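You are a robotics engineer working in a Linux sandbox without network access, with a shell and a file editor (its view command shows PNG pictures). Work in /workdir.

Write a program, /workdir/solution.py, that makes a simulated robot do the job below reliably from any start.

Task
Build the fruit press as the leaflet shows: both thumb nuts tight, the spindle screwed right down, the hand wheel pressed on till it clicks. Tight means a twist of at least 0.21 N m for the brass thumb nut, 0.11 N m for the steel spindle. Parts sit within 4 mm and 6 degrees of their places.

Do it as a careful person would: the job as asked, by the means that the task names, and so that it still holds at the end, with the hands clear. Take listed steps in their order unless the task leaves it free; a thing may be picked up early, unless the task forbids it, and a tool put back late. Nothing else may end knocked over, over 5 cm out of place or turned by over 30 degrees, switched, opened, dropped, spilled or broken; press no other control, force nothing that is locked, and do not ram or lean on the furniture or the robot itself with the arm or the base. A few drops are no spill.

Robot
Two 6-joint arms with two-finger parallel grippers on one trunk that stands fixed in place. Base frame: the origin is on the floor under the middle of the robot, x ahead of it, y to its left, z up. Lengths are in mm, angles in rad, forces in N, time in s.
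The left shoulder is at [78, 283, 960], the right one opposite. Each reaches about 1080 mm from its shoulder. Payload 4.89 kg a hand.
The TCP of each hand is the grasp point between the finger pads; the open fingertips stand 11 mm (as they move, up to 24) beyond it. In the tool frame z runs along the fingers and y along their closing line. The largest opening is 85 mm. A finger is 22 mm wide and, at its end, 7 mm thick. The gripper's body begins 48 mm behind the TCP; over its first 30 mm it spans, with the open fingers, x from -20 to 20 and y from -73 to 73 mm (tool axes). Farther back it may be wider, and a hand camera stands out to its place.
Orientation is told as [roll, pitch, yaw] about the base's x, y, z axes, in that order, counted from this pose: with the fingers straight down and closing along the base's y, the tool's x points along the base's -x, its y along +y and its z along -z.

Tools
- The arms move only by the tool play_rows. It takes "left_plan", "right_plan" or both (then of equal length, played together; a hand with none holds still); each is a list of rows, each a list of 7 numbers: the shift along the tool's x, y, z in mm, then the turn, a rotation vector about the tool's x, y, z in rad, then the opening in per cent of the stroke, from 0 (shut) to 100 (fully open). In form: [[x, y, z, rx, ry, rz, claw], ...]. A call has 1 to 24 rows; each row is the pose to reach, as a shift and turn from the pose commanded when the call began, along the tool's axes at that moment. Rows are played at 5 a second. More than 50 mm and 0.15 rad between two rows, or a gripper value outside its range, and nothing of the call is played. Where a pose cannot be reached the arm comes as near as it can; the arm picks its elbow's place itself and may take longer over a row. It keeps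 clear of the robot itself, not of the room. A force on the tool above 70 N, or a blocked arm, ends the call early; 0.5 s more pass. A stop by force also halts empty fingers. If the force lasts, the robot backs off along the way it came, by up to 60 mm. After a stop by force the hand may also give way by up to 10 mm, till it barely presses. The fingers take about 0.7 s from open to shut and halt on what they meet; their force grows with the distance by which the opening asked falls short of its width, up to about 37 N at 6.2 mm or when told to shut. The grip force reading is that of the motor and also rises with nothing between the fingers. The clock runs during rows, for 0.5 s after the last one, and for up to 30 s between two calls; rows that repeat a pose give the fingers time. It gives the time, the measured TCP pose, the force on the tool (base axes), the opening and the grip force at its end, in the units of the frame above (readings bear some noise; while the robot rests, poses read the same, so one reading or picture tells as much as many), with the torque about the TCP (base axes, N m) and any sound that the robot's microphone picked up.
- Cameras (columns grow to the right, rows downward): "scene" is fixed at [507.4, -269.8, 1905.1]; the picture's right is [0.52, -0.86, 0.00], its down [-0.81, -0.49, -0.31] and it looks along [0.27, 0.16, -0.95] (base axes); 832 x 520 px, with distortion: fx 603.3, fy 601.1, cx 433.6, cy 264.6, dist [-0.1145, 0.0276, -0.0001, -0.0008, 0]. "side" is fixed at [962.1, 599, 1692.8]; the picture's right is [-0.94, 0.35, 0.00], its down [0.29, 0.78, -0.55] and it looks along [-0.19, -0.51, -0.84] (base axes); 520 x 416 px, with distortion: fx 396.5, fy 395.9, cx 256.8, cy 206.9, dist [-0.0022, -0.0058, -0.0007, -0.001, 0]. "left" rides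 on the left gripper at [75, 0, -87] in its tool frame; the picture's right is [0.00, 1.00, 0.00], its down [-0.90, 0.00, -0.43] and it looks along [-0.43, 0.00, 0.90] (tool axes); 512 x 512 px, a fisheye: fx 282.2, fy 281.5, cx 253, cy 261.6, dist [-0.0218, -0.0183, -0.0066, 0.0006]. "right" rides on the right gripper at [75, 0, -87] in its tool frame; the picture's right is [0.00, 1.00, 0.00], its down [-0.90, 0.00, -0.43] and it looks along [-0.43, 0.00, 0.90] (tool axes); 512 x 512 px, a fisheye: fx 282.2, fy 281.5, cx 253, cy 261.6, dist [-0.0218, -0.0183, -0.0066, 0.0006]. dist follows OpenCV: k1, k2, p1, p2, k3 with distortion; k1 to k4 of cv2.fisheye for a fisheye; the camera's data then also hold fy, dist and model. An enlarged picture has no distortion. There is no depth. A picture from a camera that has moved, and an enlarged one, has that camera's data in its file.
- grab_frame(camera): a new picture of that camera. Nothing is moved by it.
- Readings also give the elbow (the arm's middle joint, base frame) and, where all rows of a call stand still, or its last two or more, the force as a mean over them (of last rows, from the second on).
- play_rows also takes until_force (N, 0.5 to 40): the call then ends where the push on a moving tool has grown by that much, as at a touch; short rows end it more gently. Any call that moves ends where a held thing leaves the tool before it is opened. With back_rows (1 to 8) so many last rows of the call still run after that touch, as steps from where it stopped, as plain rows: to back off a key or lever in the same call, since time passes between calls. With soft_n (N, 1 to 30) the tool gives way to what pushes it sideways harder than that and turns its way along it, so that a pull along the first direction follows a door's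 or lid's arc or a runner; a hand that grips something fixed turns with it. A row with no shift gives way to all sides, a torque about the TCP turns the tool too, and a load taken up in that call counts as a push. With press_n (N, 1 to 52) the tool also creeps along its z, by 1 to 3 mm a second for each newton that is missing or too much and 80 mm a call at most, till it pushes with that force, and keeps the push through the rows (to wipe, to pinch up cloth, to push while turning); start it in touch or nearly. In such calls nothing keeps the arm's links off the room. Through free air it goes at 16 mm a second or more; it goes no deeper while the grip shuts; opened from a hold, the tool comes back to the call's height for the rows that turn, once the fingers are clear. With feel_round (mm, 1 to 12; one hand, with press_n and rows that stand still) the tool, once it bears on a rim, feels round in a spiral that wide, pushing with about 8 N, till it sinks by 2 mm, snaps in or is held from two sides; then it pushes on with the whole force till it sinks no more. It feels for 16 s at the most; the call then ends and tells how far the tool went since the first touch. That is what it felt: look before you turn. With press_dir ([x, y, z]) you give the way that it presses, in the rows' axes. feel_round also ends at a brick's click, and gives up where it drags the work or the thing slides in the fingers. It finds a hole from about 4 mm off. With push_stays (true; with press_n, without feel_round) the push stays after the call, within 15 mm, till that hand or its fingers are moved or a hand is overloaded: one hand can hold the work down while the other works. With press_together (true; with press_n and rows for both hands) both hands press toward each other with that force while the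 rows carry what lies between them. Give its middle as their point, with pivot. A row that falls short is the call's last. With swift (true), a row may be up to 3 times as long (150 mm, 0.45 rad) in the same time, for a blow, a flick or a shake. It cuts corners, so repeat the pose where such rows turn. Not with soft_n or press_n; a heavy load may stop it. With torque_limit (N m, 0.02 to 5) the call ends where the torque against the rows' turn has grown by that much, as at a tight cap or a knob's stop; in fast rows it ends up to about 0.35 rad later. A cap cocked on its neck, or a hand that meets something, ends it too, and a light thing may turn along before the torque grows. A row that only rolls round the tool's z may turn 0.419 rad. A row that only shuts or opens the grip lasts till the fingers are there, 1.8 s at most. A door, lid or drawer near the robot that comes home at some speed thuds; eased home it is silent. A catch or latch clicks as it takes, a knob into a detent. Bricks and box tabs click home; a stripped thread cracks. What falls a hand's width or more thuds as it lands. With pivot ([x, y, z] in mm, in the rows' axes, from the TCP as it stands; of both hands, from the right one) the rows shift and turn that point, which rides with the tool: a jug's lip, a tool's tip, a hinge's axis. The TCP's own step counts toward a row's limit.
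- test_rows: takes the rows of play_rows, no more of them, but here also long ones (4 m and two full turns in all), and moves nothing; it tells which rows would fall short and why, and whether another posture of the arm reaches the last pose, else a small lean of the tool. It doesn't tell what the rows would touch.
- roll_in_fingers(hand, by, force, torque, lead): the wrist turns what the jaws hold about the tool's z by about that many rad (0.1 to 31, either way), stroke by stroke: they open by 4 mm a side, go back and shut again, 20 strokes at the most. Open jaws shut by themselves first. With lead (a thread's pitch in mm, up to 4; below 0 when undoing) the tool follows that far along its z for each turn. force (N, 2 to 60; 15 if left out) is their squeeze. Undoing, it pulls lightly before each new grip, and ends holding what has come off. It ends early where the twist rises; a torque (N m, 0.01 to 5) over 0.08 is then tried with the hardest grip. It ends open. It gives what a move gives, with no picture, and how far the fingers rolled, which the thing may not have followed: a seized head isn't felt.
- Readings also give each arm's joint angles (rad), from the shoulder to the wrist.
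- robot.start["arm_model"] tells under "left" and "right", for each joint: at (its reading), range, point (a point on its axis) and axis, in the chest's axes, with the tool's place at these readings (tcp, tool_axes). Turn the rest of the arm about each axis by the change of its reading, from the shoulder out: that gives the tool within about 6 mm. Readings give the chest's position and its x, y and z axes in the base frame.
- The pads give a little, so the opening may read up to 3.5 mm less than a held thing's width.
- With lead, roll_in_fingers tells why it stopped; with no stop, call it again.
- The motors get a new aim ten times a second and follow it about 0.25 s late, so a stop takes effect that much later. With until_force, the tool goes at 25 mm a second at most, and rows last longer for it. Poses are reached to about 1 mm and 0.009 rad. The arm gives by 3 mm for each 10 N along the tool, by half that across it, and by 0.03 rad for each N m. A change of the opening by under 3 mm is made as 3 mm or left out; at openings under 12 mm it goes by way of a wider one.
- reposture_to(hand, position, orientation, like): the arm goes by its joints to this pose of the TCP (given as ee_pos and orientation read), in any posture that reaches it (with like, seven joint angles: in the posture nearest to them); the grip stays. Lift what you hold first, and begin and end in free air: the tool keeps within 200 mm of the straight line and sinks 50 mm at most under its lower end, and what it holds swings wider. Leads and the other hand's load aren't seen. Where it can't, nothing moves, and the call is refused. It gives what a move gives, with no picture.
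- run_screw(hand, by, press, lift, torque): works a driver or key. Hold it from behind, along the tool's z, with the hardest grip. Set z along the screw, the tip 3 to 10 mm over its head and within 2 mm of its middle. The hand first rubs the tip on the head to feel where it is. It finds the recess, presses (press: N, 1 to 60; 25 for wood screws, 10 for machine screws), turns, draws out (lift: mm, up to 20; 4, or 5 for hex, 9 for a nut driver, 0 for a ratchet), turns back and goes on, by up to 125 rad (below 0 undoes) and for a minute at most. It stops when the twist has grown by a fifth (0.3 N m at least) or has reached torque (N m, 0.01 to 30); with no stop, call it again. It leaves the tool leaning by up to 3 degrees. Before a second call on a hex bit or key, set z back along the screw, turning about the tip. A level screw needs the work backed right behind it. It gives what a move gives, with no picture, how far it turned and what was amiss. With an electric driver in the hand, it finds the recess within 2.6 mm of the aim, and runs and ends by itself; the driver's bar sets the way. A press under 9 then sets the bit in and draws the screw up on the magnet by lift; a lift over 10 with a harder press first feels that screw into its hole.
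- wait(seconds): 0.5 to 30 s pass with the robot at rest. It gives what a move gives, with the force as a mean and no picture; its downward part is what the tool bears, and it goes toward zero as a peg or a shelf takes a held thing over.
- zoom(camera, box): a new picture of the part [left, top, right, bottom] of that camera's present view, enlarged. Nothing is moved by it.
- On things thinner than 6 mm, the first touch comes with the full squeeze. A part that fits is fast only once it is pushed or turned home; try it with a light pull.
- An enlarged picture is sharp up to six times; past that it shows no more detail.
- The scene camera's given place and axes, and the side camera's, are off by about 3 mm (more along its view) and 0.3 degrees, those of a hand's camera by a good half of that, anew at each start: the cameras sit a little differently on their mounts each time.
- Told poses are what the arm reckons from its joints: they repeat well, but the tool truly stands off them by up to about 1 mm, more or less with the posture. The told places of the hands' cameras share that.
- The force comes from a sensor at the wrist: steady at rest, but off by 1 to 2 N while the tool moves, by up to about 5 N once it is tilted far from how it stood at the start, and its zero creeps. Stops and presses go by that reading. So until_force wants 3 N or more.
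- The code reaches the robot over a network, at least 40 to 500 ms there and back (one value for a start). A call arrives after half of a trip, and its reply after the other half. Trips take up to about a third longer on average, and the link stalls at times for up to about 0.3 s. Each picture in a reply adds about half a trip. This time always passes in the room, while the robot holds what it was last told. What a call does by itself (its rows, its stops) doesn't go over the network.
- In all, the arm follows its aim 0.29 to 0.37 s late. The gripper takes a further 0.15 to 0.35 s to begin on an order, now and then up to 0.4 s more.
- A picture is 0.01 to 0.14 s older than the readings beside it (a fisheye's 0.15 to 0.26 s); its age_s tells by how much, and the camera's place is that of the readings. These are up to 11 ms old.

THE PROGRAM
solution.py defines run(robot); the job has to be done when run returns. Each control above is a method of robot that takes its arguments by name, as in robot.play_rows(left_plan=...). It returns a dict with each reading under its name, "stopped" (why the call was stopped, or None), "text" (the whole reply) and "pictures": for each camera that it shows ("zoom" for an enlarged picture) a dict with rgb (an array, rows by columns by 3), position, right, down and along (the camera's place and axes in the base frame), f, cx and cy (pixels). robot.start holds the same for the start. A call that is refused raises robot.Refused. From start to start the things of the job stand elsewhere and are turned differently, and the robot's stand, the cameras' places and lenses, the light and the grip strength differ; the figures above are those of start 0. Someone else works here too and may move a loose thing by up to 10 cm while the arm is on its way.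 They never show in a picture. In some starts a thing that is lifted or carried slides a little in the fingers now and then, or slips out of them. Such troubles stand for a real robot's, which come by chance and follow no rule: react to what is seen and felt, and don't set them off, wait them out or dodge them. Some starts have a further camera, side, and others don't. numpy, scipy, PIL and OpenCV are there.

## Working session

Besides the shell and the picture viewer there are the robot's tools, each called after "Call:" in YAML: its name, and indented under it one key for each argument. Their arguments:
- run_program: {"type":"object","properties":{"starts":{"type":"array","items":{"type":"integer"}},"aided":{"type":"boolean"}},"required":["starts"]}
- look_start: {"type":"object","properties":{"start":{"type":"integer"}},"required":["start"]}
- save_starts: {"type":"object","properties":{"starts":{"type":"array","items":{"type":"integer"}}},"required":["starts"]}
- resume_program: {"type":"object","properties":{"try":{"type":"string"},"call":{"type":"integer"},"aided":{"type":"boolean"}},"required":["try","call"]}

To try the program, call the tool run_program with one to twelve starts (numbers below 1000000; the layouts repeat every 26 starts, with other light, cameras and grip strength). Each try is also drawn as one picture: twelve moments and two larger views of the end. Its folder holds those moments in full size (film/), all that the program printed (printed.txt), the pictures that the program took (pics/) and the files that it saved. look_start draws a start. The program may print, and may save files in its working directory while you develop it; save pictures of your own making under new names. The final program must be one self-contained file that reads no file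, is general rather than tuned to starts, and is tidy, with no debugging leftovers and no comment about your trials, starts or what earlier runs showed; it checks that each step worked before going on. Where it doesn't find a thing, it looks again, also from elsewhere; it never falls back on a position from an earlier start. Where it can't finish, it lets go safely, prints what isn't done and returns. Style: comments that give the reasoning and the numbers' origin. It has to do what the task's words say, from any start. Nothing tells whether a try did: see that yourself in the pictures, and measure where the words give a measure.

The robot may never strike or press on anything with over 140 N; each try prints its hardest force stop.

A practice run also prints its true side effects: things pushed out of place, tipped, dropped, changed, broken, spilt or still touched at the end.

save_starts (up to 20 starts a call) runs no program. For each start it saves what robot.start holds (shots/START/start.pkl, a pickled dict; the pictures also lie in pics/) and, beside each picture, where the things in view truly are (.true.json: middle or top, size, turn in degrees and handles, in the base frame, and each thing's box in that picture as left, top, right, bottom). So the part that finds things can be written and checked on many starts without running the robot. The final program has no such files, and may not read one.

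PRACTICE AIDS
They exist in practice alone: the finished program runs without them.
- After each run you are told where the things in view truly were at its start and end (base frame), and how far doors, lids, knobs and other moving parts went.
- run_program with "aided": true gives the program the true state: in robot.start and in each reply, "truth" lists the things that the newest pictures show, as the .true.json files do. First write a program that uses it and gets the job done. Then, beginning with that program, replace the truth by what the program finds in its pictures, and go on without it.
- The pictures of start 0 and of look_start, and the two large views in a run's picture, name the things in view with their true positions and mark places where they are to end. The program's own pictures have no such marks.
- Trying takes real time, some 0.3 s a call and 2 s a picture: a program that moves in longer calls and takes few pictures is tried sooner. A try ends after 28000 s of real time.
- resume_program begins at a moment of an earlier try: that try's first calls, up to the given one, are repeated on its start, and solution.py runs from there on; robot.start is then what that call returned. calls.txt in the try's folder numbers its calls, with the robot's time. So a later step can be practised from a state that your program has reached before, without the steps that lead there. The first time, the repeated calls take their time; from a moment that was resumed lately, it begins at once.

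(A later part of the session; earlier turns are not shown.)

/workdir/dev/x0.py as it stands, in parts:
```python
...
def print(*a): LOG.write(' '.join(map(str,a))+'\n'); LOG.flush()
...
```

View /workdir/dbg/m190.png

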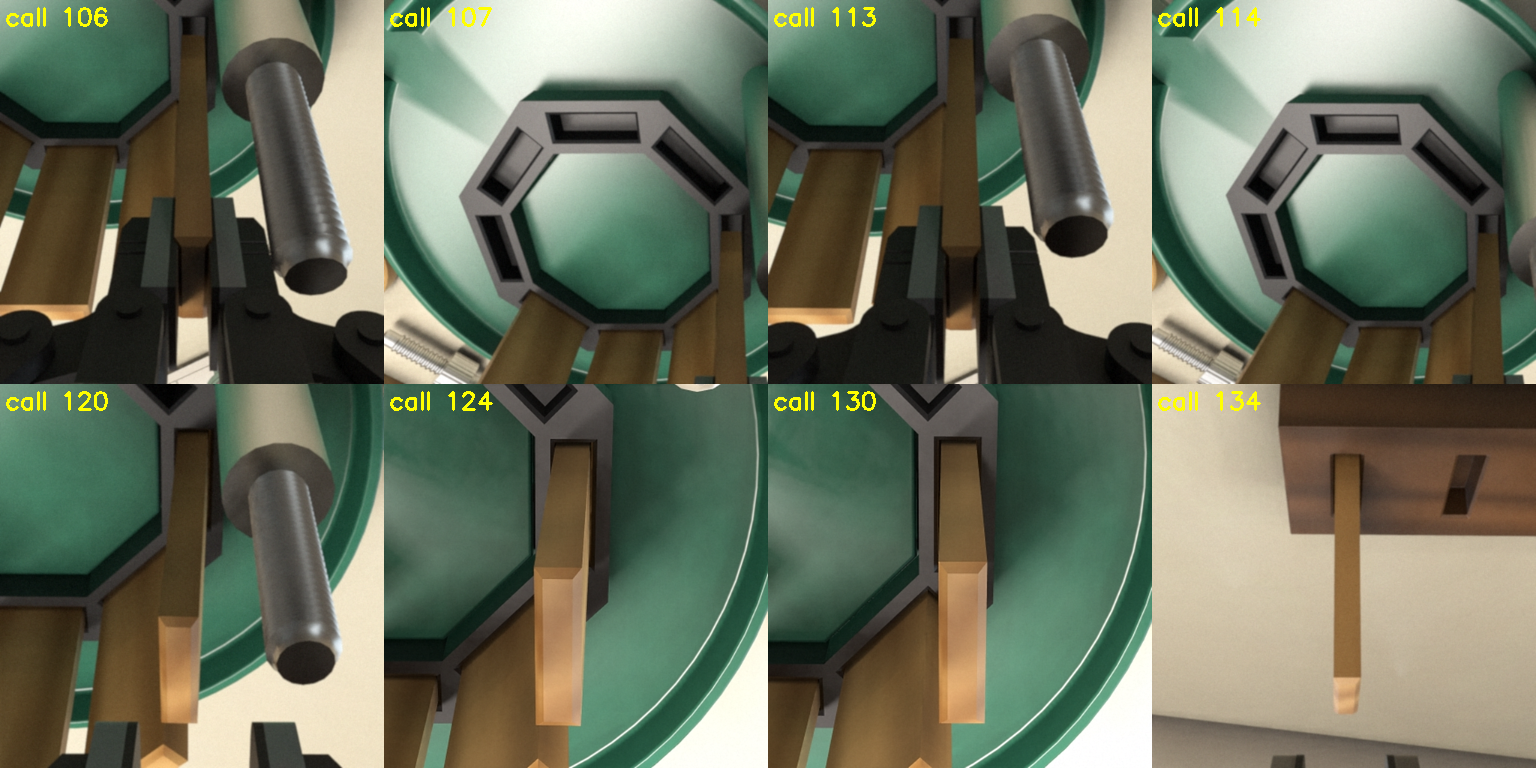

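```bash
cd /workdir; cat > solution.py <<'E'
def run(robot):
    print(robot.start["text"])
    for camera in ("side", "right", "left"):
        try:
            robot.grab_frame(camera=camera)
        except Exception as error:
            print(camera, error)
E
```

```text
(no output)
```

Call:
resume_program:
  try: "030_start190"
  call: 109

```text
start 190: the program ran to its end; ended at 286 s after 3 calls; force stops 0; side effects: press stave is still touched; picture: runs/032_start190/film.png
truly, at the start (base frame, mm): green press pan middle [830.0, -107.0, 839.0], turned -92.0 degrees; slotted basket ring middle [914.0, -329.0, 748.0], turned 81.0 degrees; oak stave middle [804.0, 207.0, 795.0], turned 6.0 degrees; oak stave middle [808.0, 165.0, 795.0], turned 6.0 degrees; oak stave middle [812.0, 123.0, 795.0], turned 6.0 degrees; oak stave middle [816.0, 81.0, 795.0], turned 6.0 degrees; oak stave middle [924.0, 184.0, 795.0], turned 21.0 degrees; oak stave middle [940.0, 145.0, 795.0], turned 21.0 degrees; oak stave middle [955.0, 106.0, 795.0], turned 21.0 degrees; oak stave middle [970.0, 67.0, 795.0], turned 21.0 degrees; steel top hoop middle [936.0, -572.0, 747.0], turned -121.0 degrees; press plate middle [693.0, -275.0, 792.0], turned -87.0 degrees; green cross bar middle [710.0, 191.0, 750.0], turned 81.0 degrees; brass thumb nut middle [673.0, -399.0, 747.0], turned 123.0 degrees; brass thumb nut middle [656.0, -82.0, 747.0], turned 86.0 degrees; steel spindle middle [777.0, -309.0, 753.0], turned 88.0 degrees
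truly, at the end (base frame, mm): green press pan middle [789.0, -135.0, 839.0], turned -90.0 degrees; slotted basket ring middle [800.0, -135.0, 784.0], turned 136.0 degrees; oak stave middle [804.0, 207.0, 795.0], turned 6.0 degrees; oak stave middle [808.0, 165.0, 795.0], turned 6.0 degrees; oak stave middle [836.0, -170.0, 826.0], turned 45.0 degrees; oak stave middle [801.0, -186.0, 826.0], turned -179.0 degrees; oak stave middle [924.0, 184.0, 795.0], turned 21.0 degrees; oak stave middle [835.0, -99.0, 836.0], turned -44.0 degrees; oak stave middle [851.0, -135.0, 826.0], turned -89.0 degrees; oak stave middle [970.0, 67.0, 795.0], turned 21.0 degrees; steel top hoop middle [936.0, -572.0, 747.0], turned -121.0 degrees; press plate middle [693.0, -275.0, 792.0], turned -87.0 degrees; green cross bar middle [710.0, 191.0, 750.0], turned 81.0 degrees; brass thumb nut middle [673.0, -399.0, 747.0], turned 123.0 degrees; brass thumb nut middle [656.0, -82.0, 747.0], turned 86.0 degrees; steel spindle middle [777.0, -309.0, 753.0], turned 88.0 degrees
clock: 285.1
left_ee_pos: [833.1, -97.3, 886.4]
left_orientation: [-0.003, -0.257, -0.766]
left_wrist_force: [-0.1, 1.4, -0.4]
left_ft_torque: [-0.21, -0.03, -0.03]
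left_finger_gap: 8.1
left_grasp_force: 40.0
left_joint angles: [0.422, 1.082, 0.0, 0.648, 1.972, 1.482, -0.335]
left_elbow: [400.0, 259.9, 1159.1]
right_ee_pos: [339.6, -559.2, 1047.3]
right_orientation: [0.004, -0.005, 0.002]
right_wrist_force: [-0.1, -0.4, 0.0]
right_ft_torque: [0.06, -0.02, 0.0]
right_finger_gap: 18.1
right_grasp_force: 0.1
right_joint angles: [-0.911, -0.513, 0.0, 2.189, 1.677, 1.564, -0.915]
right_elbow: [-61.9, -250.9, 1329.8]
left joints allow a turn about the tool's z of: [2.618, -3.316]
chest position: [-0.0, 0.2, 960.0]
chest axes: [[1.0, 0.0, -0.0002], [0.0, 1.0, 0.0], [0.0002, 0.0, 1.0]]
stopped in row 8 (left hand): the force on the tool changed by as much as was asked; the commanded pose now lies on the row's line, as far along as the tool got
```

```bash
cd /workdir; python3 dev/final.py; cmp solution.py dbg/final_v7.py && echo restored; ls runs | tail -2
```

```text
2312 lines
restored
031_start190
032_start190
```

```bash
cd /workdir; python3 - <<'E'
def seq(p):
    out=[];t0=0
    for l in open(p):
        n,t,_,k=l.split(); out.append((int(n),float(t)-t0,k[0])); t0=float(t)
    return out
a,b=seq('runs/030_start190/calls.txt'),seq('runs/031_start190/calls.txt')
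print('head'); print(' '.join('%d%s%.1f/%.1f'%(x[0],x[2],x[1],y[1]) for x,y in zip(a[:79],b[:79]) if abs(x[1]-y[1])>0.25 and x[2]!='z'))
print('tail'); print(' '.join('%d%s%.1f/%d%s%.1f'%(x[0],x[2],x[1],y[0],y[2],y[1]) for x,y in list(zip(a[::-1],b[::-1]))[:255][::-1] if (abs(x[1]-y[1])>0.35 and x[2]!='z') or x[2]!=y[2]))
E
cut -c1-330 runs/031_start190/texts.txt | sed -e 's/clock: [0-9.]* | //' | cut -c1-260
```

```text
head
11p12.5/13.0 13p6.6/6.9 27p4.4/4.8 59p1.7/1.4 60p2.2/2.5 62p8.1/8.6 66p1.9/1.6 78p14.4/11.2 79p1.0/8.9
tail
139p4.7/122p4.3 140p5.0/123p4.5 149p4.0/132p6.5 150p8.1/133z0.2 151z0.2/134p3.0 152p3.0/135p2.4 153p2.4/136p1.6 154p1.8/137p2.3 155p2.3/138p4.7 156p4.9/139p4.4 157p5.0/140z0.2 159z4.0/142p1.8 160p1.7/143p3.2 161p3.2/144p1.5 163p1.5/146p2.5 164p2.5/147z0.2 165z0.2/148p8.1 166p5.5/149z0.2 167z0.2/150p3.4 168p3.1/151p2.3 169p2.4/152p1.6 170p1.6/153p2.3 171p2.3/154p4.9 172p5.0/155p1.3 173p1.5/156p4.4 174p4.4/157z0.2 176z5.6/159p1.7 177p1.8/160p3.2 178p3.2/161p1.5 180p1.6/163p2.2 181p2.5/164z0.2 182z0.2/165p5.1 183p5.9/166p9.6 189p4.9/172p4.3 190p4.5/173p5.0 211p8.2/194p8.6 277r68.1/260r67.6 290p2.1/273p1.4 310r67.0/293r68.6 315r16.1/298r23.7 323p4.9/306p3.5 360r66.6/343r65.7 368p2.0/351p1.4 375p1.3/358p1.7
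#260 roll_in_fingers {'hand': 'right', 'by': 19, 'torque': 0.28, 'lead': 1.5} fingers rolled: 18.326 | strokes: 7
#265 roll_in_fingers {'hand': 'right', 'by': 19, 'torque': 0.28, 'lead': 1.5} fingers rolled: 18.326 | strokes: 7
#270 roll_in_fingers {'hand': 'right', 'by': 19, 'torque': 0.28, 'lead': 1.5} fingers rolled: 1.379 | strokes: 3 | stopped: the twist at the wrist rose to the torque asked for
#288 roll_in_fingers {'hand': 'right', 'by': 19, 'torque': 0.28, 'lead': 1.5} fingers rolled: 18.326 | strokes: 7
#293 roll_in_fingers {'hand': 'right', 'by': 19, 'torque': 0.28, 'lead': 1.5} fingers rolled: 18.326 | strokes: 7
#298 roll_in_fingers {'hand': 'right', 'by': 19, 'torque': 0.28, 'lead': 1.5} fingers rolled: 1.466 | strokes: 4 | stopped: the twist at the wrist rose to the torque asked for
#338 roll_in_fingers {'hand': 'right', 'by': 19, 'torque': 0.16, 'lead': 3.0} fingers rolled: 18.326 | strokes: 7
#343 roll_in_fingers {'hand': 'right', 'by': 19, 'torque': 0.16, 'lead': 3.0} fingers rolled: 18.326 | strokes: 7
#348 roll_in_fingers {'hand': 'right', 'by': 19, 'torque': 0.16, 'lead': 3.0} fingers rolled: 0.663 | strokes: 2 | stopped: the twist at the wrist rose to the torque asked for
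#367 play_rows {'press_n': 36} heard: snap
```

```bash
cd /workdir; cat runs/*/texts.txt | grep -v "held thing left\|fingers rolled" | sed -e 's/^#[0-9]* //' -e 's/clock: [0-9.]* | //' -e 's/row [0-9]*/row N/' -e 's/left hand\|right hand/hand/' | cut -c1-220 | sort | uniq -c | sort -rn | head -30; echo; cat runs/*/texts.txt | grep "fingers rolled" | sed -e 's/.*strokes: [0-9]*//' | cut -c1-200 | sort | uniq -c | sort -rn | head; grep -n "def set_gap" -A12 solution.py; grep -n "def withdraw" -A22 solution.py
```

```text
    146 play_rows {} heard: thud
     55 play_rows {'press_n': 36} heard: snap
     39 play_rows {'until_force': 8} stopped in row N (hand): the force on the tool changed by as much as was asked; the commanded pose now lies on the row's line, as far along as the tool got
      5 play_rows {'torque_limit': 0.3} stopped in row N (hand): the torque grew by the amount asked; the commanded pose is now the measured one
      2 play_rows {'torque_limit': 0.21} stopped in row N (hand): the torque grew by the amount asked; the commanded pose is now the measured one
      1 stopped in row N (hand): the force on the tool changed by as much as was asked; the commanded pose now lies on the row's line, as far along as the tool got 
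      1 right_wrist_force: [-0.6, 0.0, 0.7]
      1 right_orientation: [-0.002, 0.002, 1.649]
      1 right_joint angles: [0.33, 0.855, 0.0, 1.218, 2.073, 1.573, -1.319]
      1 right_grasp_force: 37.3
      1 right_ft_torque: [0.01, 0.02, -0.01]
      1 right_finger_gap: 18.1
      1 right_elbow: [361.1, -310.0, 1238.9]
      1 right_ee_pos: [740.3, -46.7, 808.5]
      1 right joints allow a turn about the tool's z of: [4.363, -1.745]
      1 play_rows {} heard: thud, thud
      1 play_rows {'until_force': 6.0} stopped in row N (hand): the force on the tool changed by as much as was asked; the commanded pose now lies on the row's line, as far along as the tool got
      1 play_rows {'until_force': 6.0} clock: 52.9
      1 play_rows {'until_force': 5} stopped in row N (hand): the force on the tool changed by as much as was asked; the commanded pose now lies on the row's line, as far along as the tool got
      1 play_rows {'torque_limit': 0.15} stopped in row N (hand): the torque grew by the amount asked; the commanded pose is now the measured one
      1 play_rows {'press_n': 30} heard: snap
      1 left_wrist_force: [-0.1, 0.0, -0.2]
      1 left_orientation: [0.0, 0.0, -0.004]
      1 left_joint angles: [-0.908, -0.511, 0.0, 2.182, 1.67, 1.571, -0.911]
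      1 left_grasp_force: 0.0
      1 left_ft_torque: [-0.01, -0.01, -0.01]
      1 left_finger_gap: 85.3
      1 left_elbow: [-61.9, 252.0, 1330.8]
      1 left_ee_pos: [339.7, 559.9, 1049.8]
      1 chest position: [-0.0, 0.1, 960.0]

    357 
    180  | stopped: the twist at the wrist rose to the torque asked for
      1  | stopped: the grip shut on nothing
945:    def set_gap(self, opening, rows=4):
946-        self.opening = opening
947-        return self.play([self.aim] * rows)
948-
949-    # -- its camera
950-
951-    def look(self, groups, margin):
952-        """A view made of one enlarged picture for each group of points, with a margin round them."""
953-        view = self._view([self._zoom(carry(inverse(self.aim @ self.mount), points), margin) for points in groups])
954-        self.aim, self.adrift = view.tool, False    # moves are counted from where the picture was truly taken
955-        return view
956-
957-    def _zoom(self, local, margin):
2021:    def withdraw(self):
2022-        """Ends with empty hands, clear of everything. If there is no better way, a load goes straight down."""
2023-        for attempt in range(4):
2024-            try:
2025-                for arm in self.arms:
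2026-                    if attempt > 1 and arm.held:
2027-                        arm.move(shifted(arm.aim, (TABLE_Z + 10 - arm.aim[2, 3]) * Z), mm=5, until_force=6)
2028-                        self.let_go(arm)
2029-                return self.stand_clear()
2030-            except (Trouble, self.robot.Refused) as trouble:
2031-                print(f"The hands are not yet clear: {trouble}.")
2032-
2033-    # -- step 1: the pan, within both arms' reach
2034-
2035-    def sight_pan(self):
2036-        """Measures the pan from over its posts; gives the arm that looked."""
2037-        pan = self.bench.one("pan")
2038-        arm = self.hover(pan, 170)
2039-        T = self.sight(arm, pan, [18, 18, 0, 0, 0, 0.12], level=True)
2040-        if self.scene_error is None:        # the scene camera errs alike on all things
2041-            self.scene_error = (T - pan.T)[:3, 3]
2042-            for thing in self.bench.things:
2043-                thing.T = shifted(thing.T, self.scene_error)
```

```bash
cd /workdir; cat > solution.py <<'E'
def run(robot):
    print([l for l in robot.start["text"].split("\n") if not l.startswith(("chest", "left_j", "right_j", "left_el", "right_el"))])
E
```

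```text
(no output)
```

Call:
resume_program:
  try: "030_start190"
  call: 118

```text
start 190: the program ran to its end; ended at 302 s after 0 calls; force stops 0; side effects: none; picture: runs/033_start190/film.png
truly, at the start (base frame, mm): green press pan middle [830.0, -107.0, 839.0], turned -92.0 degrees; slotted basket ring middle [914.0, -329.0, 748.0], turned 81.0 degrees; oak stave middle [804.0, 207.0, 795.0], turned 6.0 degrees; oak stave middle [808.0, 165.0, 795.0], turned 6.0 degrees; oak stave middle [812.0, 123.0, 795.0], turned 6.0 degrees; oak stave middle [816.0, 81.0, 795.0], turned 6.0 degrees; oak stave middle [924.0, 184.0, 795.0], turned 21.0 degrees; oak stave middle [940.0, 145.0, 795.0], turned 21.0 degrees; oak stave middle [955.0, 106.0, 795.0], turned 21.0 degrees; oak stave middle [970.0, 67.0, 795.0], turned 21.0 degrees; steel top hoop middle [936.0, -572.0, 747.0], turned -121.0 degrees; press plate middle [693.0, -275.0, 792.0], turned -87.0 degrees; green cross bar middle [710.0, 191.0, 750.0], turned 81.0 degrees; brass thumb nut middle [673.0, -399.0, 747.0], turned 123.0 degrees; brass thumb nut middle [656.0, -82.0, 747.0], turned 86.0 degrees; steel spindle middle [777.0, -309.0, 753.0], turned 88.0 degrees
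truly, at the end (base frame, mm): green press pan middle [789.0, -135.0, 839.0], turned -90.0 degrees; slotted basket ring middle [801.0, -135.0, 784.0], turned 135.0 degrees; oak stave middle [804.0, 207.0, 795.0], turned 6.0 degrees; oak stave middle [808.0, 165.0, 795.0], turned 6.0 degrees; oak stave middle [836.0, -171.0, 826.0], turned 45.0 degrees; oak stave middle [801.0, -185.0, 826.0], turned 180.0 degrees; oak stave middle [924.0, 184.0, 795.0], turned 21.0 degrees; oak stave middle [835.0, -101.0, 827.0], turned -45.0 degrees; oak stave middle [851.0, -136.0, 826.0], turned -90.0 degrees; oak stave middle [970.0, 67.0, 795.0], turned 21.0 degrees; steel top hoop middle [936.0, -572.0, 747.0], turned -121.0 degrees; press plate middle [693.0, -275.0, 792.0], turned -87.0 degrees; green cross bar middle [710.0, 191.0, 750.0], turned 81.0 degrees; brass thumb nut middle [673.0, -399.0, 747.0], turned 123.0 degrees; brass thumb nut middle [656.0, -82.0, 747.0], turned 86.0 degrees; steel spindle middle [777.0, -309.0, 753.0], turned 88.0 degrees
['clock: 302.0', 'left_ee_pos: [833.2, -97.6, 876.9]', 'left_orientation: [0.006, -0.267, -0.777]', 'left_wrist_force: [-0.1, 1.4, 0.3]', 'left_mean force: [-0.22, 1.39, 0.2]', 'left_ft_torque: [-0.18, -0.01, -0.03]', 'left_finger_gap: 17.6', 'left_grasp_force: 0.1', 'right_ee_pos: [339.7, -559.1, 1047.1]', 'right_orientation: [0.004, -0.005, 0.001]', 'right_wrist_force: [-0.3, 0.0, -0.3]', 'right_mean force: [-0.11, -0.14, -0.19]', 'right_ft_torque: [0.0, -0.03, 0.0]', 'right_finger_gap: 18.1', 'right_grasp_force: 0.0', "left joints allow a turn about the tool's z of: [2.618, -3.316]"]
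```

Call:
resume_program:
  try: "030_start190"
  call: 126

```text
start 190: the program ran to its end; ended at 327 s after 0 calls; force stops 0; side effects: press stave is still touched; picture: runs/034_start190/film.png
truly, at the start (base frame, mm): green press pan middle [830.0, -107.0, 839.0], turned -92.0 degrees; slotted basket ring middle [914.0, -329.0, 748.0], turned 81.0 degrees; oak stave middle [804.0, 207.0, 795.0], turned 6.0 degrees; oak stave middle [808.0, 165.0, 795.0], turned 6.0 degrees; oak stave middle [812.0, 123.0, 795.0], turned 6.0 degrees; oak stave middle [816.0, 81.0, 795.0], turned 6.0 degrees; oak stave middle [924.0, 184.0, 795.0], turned 21.0 degrees; oak stave middle [940.0, 145.0, 795.0], turned 21.0 degrees; oak stave middle [955.0, 106.0, 795.0], turned 21.0 degrees; oak stave middle [970.0, 67.0, 795.0], turned 21.0 degrees; steel top hoop middle [936.0, -572.0, 747.0], turned -121.0 degrees; press plate middle [693.0, -275.0, 792.0], turned -87.0 degrees; green cross bar middle [710.0, 191.0, 750.0], turned 81.0 degrees; brass thumb nut middle [673.0, -399.0, 747.0], turned 123.0 degrees; brass thumb nut middle [656.0, -82.0, 747.0], turned 86.0 degrees; steel spindle middle [777.0, -309.0, 753.0], turned 88.0 degrees
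truly, at the end (base frame, mm): green press pan middle [789.0, -135.0, 839.0], turned -90.0 degrees; slotted basket ring middle [801.0, -135.0, 784.0], turned 135.0 degrees; oak stave middle [804.0, 207.0, 795.0], turned 6.0 degrees; oak stave middle [808.0, 165.0, 795.0], turned 6.0 degrees; oak stave middle [836.0, -171.0, 826.0], turned 45.0 degrees; oak stave middle [801.0, -185.0, 826.0], turned 180.0 degrees; oak stave middle [924.0, 184.0, 795.0], turned 21.0 degrees; oak stave middle [835.0, -101.0, 827.0], turned -45.0 degrees; oak stave middle [851.0, -136.0, 826.0], turned -90.0 degrees; oak stave middle [970.0, 67.0, 795.0], turned 21.0 degrees; steel top hoop middle [936.0, -572.0, 747.0], turned -121.0 degrees; press plate middle [693.0, -275.0, 792.0], turned -87.0 degrees; green cross bar middle [710.0, 191.0, 750.0], turned 81.0 degrees; brass thumb nut middle [673.0, -399.0, 747.0], turned 123.0 degrees; brass thumb nut middle [656.0, -82.0, 747.0], turned 86.0 degrees; steel spindle middle [777.0, -309.0, 753.0], turned 88.0 degrees
['clock: 327.0', 'left_ee_pos: [341.2, 559.1, 1049.3]', 'left_orientation: [0.0, -0.002, -0.001]', 'left_wrist_force: [0.2, 0.3, -0.3]', 'left_mean force: [0.15, 0.22, -0.3]', 'left_ft_torque: [-0.04, 0.01, 0.0]', 'left_finger_gap: 17.6', 'left_grasp_force: 0.1', 'right_ee_pos: [834.3, -102.8, 897.4]', 'right_orientation: [0.002, -0.001, -0.775]', 'right_wrist_force: [0.4, -0.2, 1.3]', 'right_mean force: [0.05, -0.15, 3.53]', 'right_ft_torque: [0.02, 0.07, 0.0]', 'right_finger_gap: 0.0', 'right_grasp_force: 31.7', "right joints allow a turn about the tool's z of: [1.92, -4.014]", "stopped in row 14 (right hand): the force on the tool changed by as much as was asked; the commanded pose now lies on the row's line, as far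 along as the tool got"]
```

```bash
cd /workdir; python3 dev/final.py; cmp solution.py dbg/final_v7.py && echo restored
```

```text
2312 lines
restored
```

```bash
cd /workdir; cat > solution.py <<'E'
def run(robot):
    print([l for l in robot.start["text"].split("\n") if not l.startswith(("chest", "left_j", "right_j", "left_el", "right_el"))])
E
```

```text
(no output)
```

Call:
resume_program:
  try: "030_start190"
  call: 127

```text
start 190: the program ran to its end; ended at 330 s after 0 calls; force stops 0; side effects: press stave is still touched; picture: runs/035_start190/film.png
truly, at the start (base frame, mm): green press pan middle [830.0, -107.0, 839.0], turned -92.0 degrees; slotted basket ring middle [914.0, -329.0, 748.0], turned 81.0 degrees; oak stave middle [804.0, 207.0, 795.0], turned 6.0 degrees; oak stave middle [808.0, 165.0, 795.0], turned 6.0 degrees; oak stave middle [812.0, 123.0, 795.0], turned 6.0 degrees; oak stave middle [816.0, 81.0, 795.0], turned 6.0 degrees; oak stave middle [924.0, 184.0, 795.0], turned 21.0 degrees; oak stave middle [940.0, 145.0, 795.0], turned 21.0 degrees; oak stave middle [955.0, 106.0, 795.0], turned 21.0 degrees; oak stave middle [970.0, 67.0, 795.0], turned 21.0 degrees; steel top hoop middle [936.0, -572.0, 747.0], turned -121.0 degrees; press plate middle [693.0, -275.0, 792.0], turned -87.0 degrees; green cross bar middle [710.0, 191.0, 750.0], turned 81.0 degrees; brass thumb nut middle [673.0, -399.0, 747.0], turned 123.0 degrees; brass thumb nut middle [656.0, -82.0, 747.0], turned 86.0 degrees; steel spindle middle [777.0, -309.0, 753.0], turned 88.0 degrees
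truly, at the end (base frame, mm): green press pan middle [789.0, -135.0, 839.0], turned -90.0 degrees; slotted basket ring middle [801.0, -135.0, 784.0], turned 135.0 degrees; oak stave middle [804.0, 207.0, 795.0], turned 6.0 degrees; oak stave middle [808.0, 165.0, 795.0], turned 6.0 degrees; oak stave middle [836.0, -171.0, 826.0], turned 45.0 degrees; oak stave middle [801.0, -185.0, 826.0], turned 180.0 degrees; oak stave middle [924.0, 184.0, 795.0], turned 21.0 degrees; oak stave middle [836.0, -100.0, 826.0], turned -45.0 degrees; oak stave middle [851.0, -136.0, 826.0], turned -90.0 degrees; oak stave middle [970.0, 67.0, 795.0], turned 21.0 degrees; steel top hoop middle [936.0, -572.0, 747.0], turned -121.0 degrees; press plate middle [693.0, -275.0, 792.0], turned -87.0 degrees; green cross bar middle [710.0, 191.0, 750.0], turned 81.0 degrees; brass thumb nut middle [673.0, -399.0, 747.0], turned 123.0 degrees; brass thumb nut middle [656.0, -82.0, 747.0], turned 86.0 degrees; steel spindle middle [777.0, -309.0, 753.0], turned 88.0 degrees
['clock: 329.9', 'left_ee_pos: [341.2, 559.1, 1049.3]', 'left_orientation: [0.0, -0.002, -0.001]', 'left_wrist_force: [0.2, 0.2, -0.4]', 'left_mean force: [0.12, 0.23, -0.3]', 'left_ft_torque: [-0.03, 0.01, 0.01]', 'left_finger_gap: 17.6', 'left_grasp_force: 0.1', 'right_ee_pos: [836.3, -100.0, 897.4]', 'right_orientation: [0.002, -0.003, -0.775]', 'right_wrist_force: [0.5, -0.9, 3.0]', 'right_mean force: [0.63, -0.72, 2.98]', 'right_ft_torque: [-0.01, -0.03, 0.01]', 'right_finger_gap: 0.0', 'right_grasp_force: 29.4', "right joints allow a turn about the tool's z of: [1.92, -4.014]"]
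```

Call:
resume_program:
  try: "030_start190"
  call: 384

```text
start 190: the program ran to its end; ended at 1096 s after 0 calls; force stops 1, the hardest at 70 N; side effects: press nut on the floor; picture: runs/036_start190/film.png
truly, at the start (base frame, mm): green press pan middle [830.0, -107.0, 839.0], turned -92.0 degrees; slotted basket ring middle [914.0, -329.0, 748.0], turned 81.0 degrees; oak stave middle [804.0, 207.0, 795.0], turned 6.0 degrees; oak stave middle [808.0, 165.0, 795.0], turned 6.0 degrees; oak stave middle [812.0, 123.0, 795.0], turned 6.0 degrees; oak stave middle [816.0, 81.0, 795.0], turned 6.0 degrees; oak stave middle [924.0, 184.0, 795.0], turned 21.0 degrees; oak stave middle [940.0, 145.0, 795.0], turned 21.0 degrees; oak stave middle [955.0, 106.0, 795.0], turned 21.0 degrees; oak stave middle [970.0, 67.0, 795.0], turned 21.0 degrees; steel top hoop middle [936.0, -572.0, 747.0], turned -121.0 degrees; press plate middle [693.0, -275.0, 792.0], turned -87.0 degrees; green cross bar middle [710.0, 191.0, 750.0], turned 81.0 degrees; brass thumb nut middle [673.0, -399.0, 747.0], turned 123.0 degrees; brass thumb nut middle [656.0, -82.0, 747.0], turned 86.0 degrees; steel spindle middle [777.0, -309.0, 753.0], turned 88.0 degrees
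truly, at the end (base frame, mm): green press pan middle [789.0, -135.0, 839.0], turned -90.0 degrees; slotted basket ring middle [800.0, -134.0, 784.0], turned 134.0 degrees; oak stave middle [804.0, 206.0, 795.0], turned 6.0 degrees; oak stave middle [808.0, 165.0, 795.0], turned 6.0 degrees; oak stave middle [836.0, -170.0, 826.0], turned 44.0 degrees; oak stave middle [800.0, -185.0, 826.0], turned 179.0 degrees; oak stave middle [766.0, -99.0, 826.0], turned 45.0 degrees; oak stave middle [837.0, -99.0, 826.0], turned -45.0 degrees; oak stave middle [851.0, -135.0, 826.0], turned -90.0 degrees; oak stave middle [801.0, -85.0, 826.0], turned -1.0 degrees; steel top hoop middle [800.0, -135.0, 870.0], turned -29.0 degrees; press plate middle [801.0, -134.0, 834.0], turned -67.0 degrees; green cross bar middle [800.0, -135.0, 915.0], turned 90.0 degrees; brass thumb nut middle [800.0, -220.0, 930.0], turned 107.0 degrees; brass thumb nut middle [1067.0, -662.0, 7.0], turned 78.0 degrees; steel spindle middle [777.0, -309.0, 753.0], turned 88.0 degrees
['clock: 1096.0', 'left_ee_pos: [343.2, 562.0, 1042.9]', 'left_orientation: [-0.001, 0.001, -0.005]', 'left_wrist_force: [-0.2, 0.5, -0.5]', 'left_mean force: [-0.16, 0.7, -0.51]', 'left_ft_torque: [-0.06, -0.02, 0.0]', 'left_finger_gap: 18.1', 'left_grasp_force: 0.1', 'right_ee_pos: [609.5, -125.4, 1173.1]', 'right_orientation: [1.046, -0.018, -2.58]', 'right_wrist_force: [-2.9, -2.5, 0.3]', 'right_mean force: [-2.24, -2.48, 0.06]', 'right_ft_torque: [0.18, -0.21, 0.53]', 'right_finger_gap: 0.0', 'right_grasp_force: 32.3', "right joints allow a turn about the tool's z of: [6.109, 0.0]", 'stops so far: 1, the hardest at 70 N']
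```

```bash
cd /workdir; python3 dev/final.py; cmp solution.py dbg/final_v7.py && echo restored
```

```text
2312 lines
restored
```

```bash
cd /workdir; ls runs/036_start190 runs/036_start190/film; wc -l runs/036_start190/calls.txt; python3 - <<'E'
def seq(p):
    out=[];t0=0
    for l in open(p):
        w=l.split()
        try: n,t,k=int(w[0]),float(w[1]),w[3]
        except Exception: print('?',l.strip()); continue
        out.append((n,t-t0,k[0])); t0=t
    return out
a,b=seq('runs/030_start190/calls.txt'),seq('runs/036_start190/calls.txt')
print(' '.join('%d%s%.1f/%.1f'%(x[0],x[2],x[1],y[1]) for x,y in zip(a,b) if abs(x[1]-y[1])>0.15)[:1500])
E
```

```text
runs/036_start190:
calls.txt
film
film.png
printed.txt
solution.py

runs/036_start190/film:
00_324s.png
01_365s.png
02_411s.png
03_463s.png
04_513s.png
05_570s.png
06_603s.png
07_670s.png
08_831s.png
09_924s.png
10_1029s.png
11_1096s.png
384 runs/036_start190/calls.txt
144p3.2/2.6 170p1.6/1.8 180p1.6/1.8 187p1.9/2.1 188p2.3/1.1 196p1.6/1.8 199p5.8/6.0 269p1.9/1.7 277r68.1/67.3 290p2.1/1.4 303p4.3/3.8 305r66.9/21.8 310r67.0/2.9 311p4.8/1.7 312p1.4/1.0 315r16.1/38.2 318p1.8/1.5 320p2.1/1.9 321p7.5/1.1 323p4.9/2.3 328p1.6/1.8 330p5.0/1.5 331p1.9/1.0 332p3.9/4.1 335p1.7/1.2 336p4.4/4.6 338p1.7/2.3 339p2.3/1.3 342p2.2/1.7 344p2.7/1.5 345p2.4/1.2 346p1.7/1.9 355r66.9/2.4 356p4.8/2.6 357p1.5/1.1 360r66.6/2.9 361p4.8/1.7 362p1.5/1.1 365r14.8/2.9 370p3.9/3.3 371p3.0/1.3 373p2.7/1.5 374p2.4/1.2 375p1.3/1.8
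```

View /workdir/runs/036_start190/film.png

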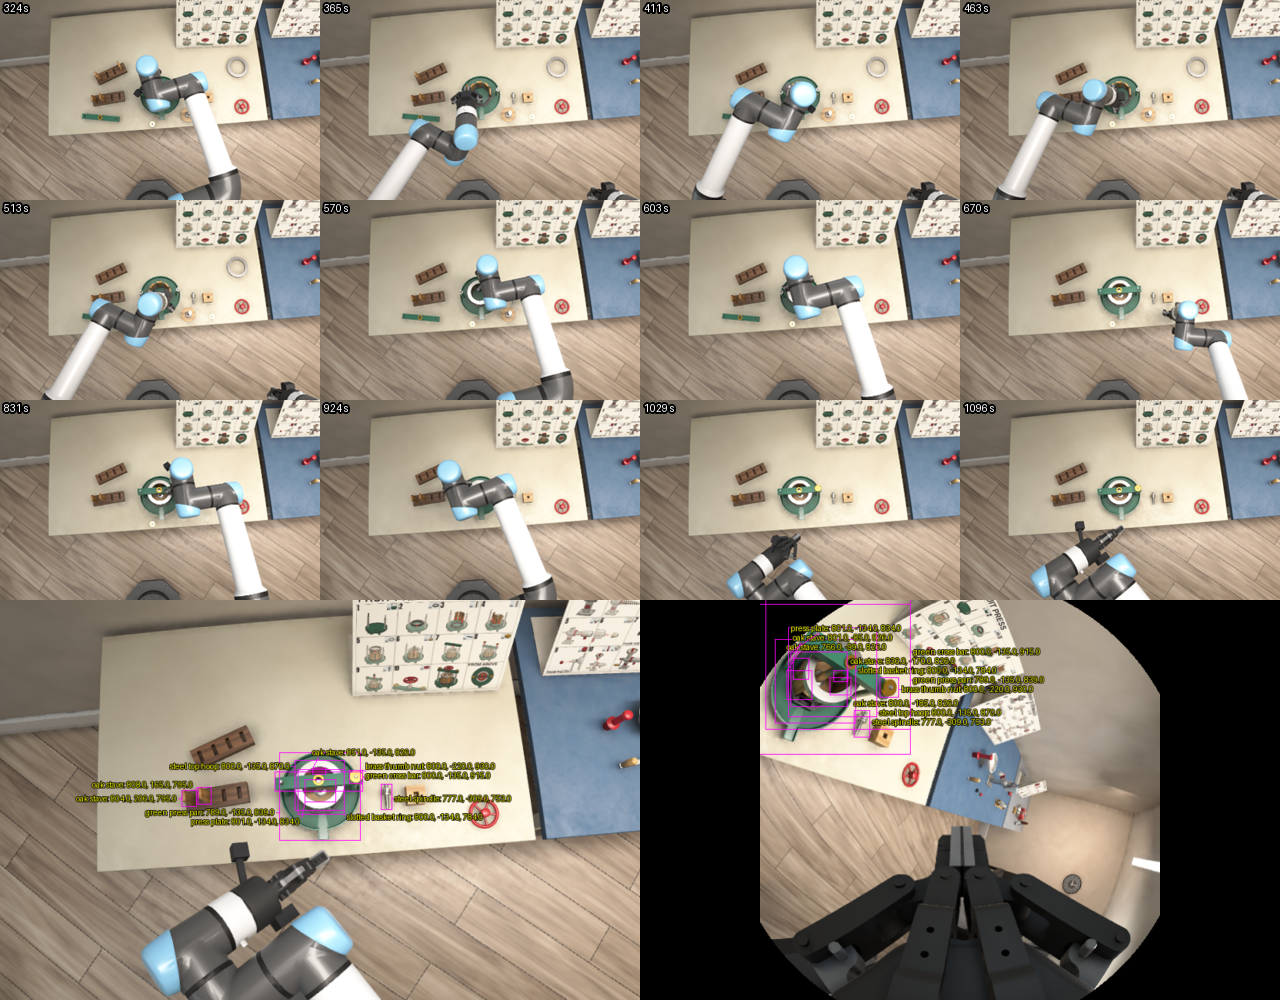

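```bash
cd /workdir; cat > solution.py <<'E'
def run(robot):
    print([l for l in robot.start["text"].split("\n") if not l.startswith(("chest", "left_j", "right_j", "left_el", "right_el"))])
    robot.grab_frame(camera="side")
    robot.grab_frame(camera="left")
E
```

```text
(no output)
```

Call:
resume_program:
  try: "030_start190"
  call: 144

```text
start 190: the program ran to its end; ended at 379 s after 2 calls; force stops 0; side effects: press stave is still touched; picture: runs/037_start190/film.png
truly, at the start (base frame, mm): green press pan middle [830.0, -107.0, 839.0], turned -92.0 degrees; slotted basket ring middle [914.0, -329.0, 748.0], turned 81.0 degrees; oak stave middle [804.0, 207.0, 795.0], turned 6.0 degrees; oak stave middle [808.0, 165.0, 795.0], turned 6.0 degrees; oak stave middle [812.0, 123.0, 795.0], turned 6.0 degrees; oak stave middle [816.0, 81.0, 795.0], turned 6.0 degrees; oak stave middle [924.0, 184.0, 795.0], turned 21.0 degrees; oak stave middle [940.0, 145.0, 795.0], turned 21.0 degrees; oak stave middle [955.0, 106.0, 795.0], turned 21.0 degrees; oak stave middle [970.0, 67.0, 795.0], turned 21.0 degrees; steel top hoop middle [936.0, -572.0, 747.0], turned -121.0 degrees; press plate middle [693.0, -275.0, 792.0], turned -87.0 degrees; green cross bar middle [710.0, 191.0, 750.0], turned 81.0 degrees; brass thumb nut middle [673.0, -399.0, 747.0], turned 123.0 degrees; brass thumb nut middle [656.0, -82.0, 747.0], turned 86.0 degrees; steel spindle middle [777.0, -309.0, 753.0], turned 88.0 degrees
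truly, at the end (base frame, mm): green press pan middle [789.0, -135.0, 839.0], turned -90.0 degrees; slotted basket ring middle [801.0, -135.0, 784.0], turned 135.0 degrees; oak stave middle [804.0, 207.0, 795.0], turned 6.0 degrees; oak stave middle [808.0, 165.0, 795.0], turned 6.0 degrees; oak stave middle [836.0, -171.0, 826.0], turned 45.0 degrees; oak stave middle [801.0, -185.0, 826.0], turned 180.0 degrees; oak stave middle [924.0, 184.0, 795.0], turned 21.0 degrees; oak stave middle [836.0, -100.0, 826.0], turned -45.0 degrees; oak stave middle [851.0, -136.0, 826.0], turned -90.0 degrees; oak stave middle [801.0, -86.0, 838.0], turned 0.0 degrees; steel top hoop middle [936.0, -572.0, 747.0], turned -121.0 degrees; press plate middle [693.0, -275.0, 792.0], turned -87.0 degrees; green cross bar middle [710.0, 191.0, 750.0], turned 81.0 degrees; brass thumb nut middle [673.0, -399.0, 747.0], turned 123.0 degrees; brass thumb nut middle [656.0, -82.0, 747.0], turned 86.0 degrees; steel spindle middle [777.0, -309.0, 753.0], turned 88.0 degrees
['clock: 378.6', 'left_ee_pos: [781.9, -86.1, 896.1]', 'left_orientation: [0.002, -0.81, -0.002]', 'left_wrist_force: [0.4, 4.0, 3.0]', 'left_ft_torque: [-0.36, 0.55, -0.41]', 'left_finger_gap: 8.1', 'left_grasp_force: 40.0', 'right_ee_pos: [339.2, -560.2, 1046.8]', 'right_orientation: [0.002, -0.003, 0.002]', 'right_wrist_force: [0.0, -0.2, 0.0]', 'right_ft_torque: [0.02, 0.01, 0.01]', 'right_finger_gap: 0.0', 'right_grasp_force: 32.5', "left joints allow a turn about the tool's z of: [3.316, -2.618]", "stopped in row 10 (left hand): the force on the tool changed by as much as was asked; the commanded pose now lies on the row's line, as far along as the tool got"]
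```

```bash
cd /workdir; python3 dev/final.py; cmp solution.py dbg/final_v7.py && echo restored; tail -8 runs/037_start190/calls.txt; ls runs/037_start190/pics
```

```text
2312 lines
restored
139 365.4 s play_rows
140 370.4 s play_rows
141 370.6 s zoom
142 374.2 s zoom
143 375.9 s play_rows
144 378.6 s play_rows
145 378.8 s grab_frame
146 379.1 s grab_frame
185_side.json
185_side.png
186_left.json
186_left.png
```

```bash
cd /workdir; for s in 20 21 22 23 24 25 182 185 187 188 189 190; do cmp solution.py runs/030_start$s/solution.py || echo differs $s; done; python3 -c "import solution; print('imports ok', callable(solution.run))"; grep -n "open(\|pickle\|truth\|imwrite\|np.load" solution.py
```

```text
imports ok True
```

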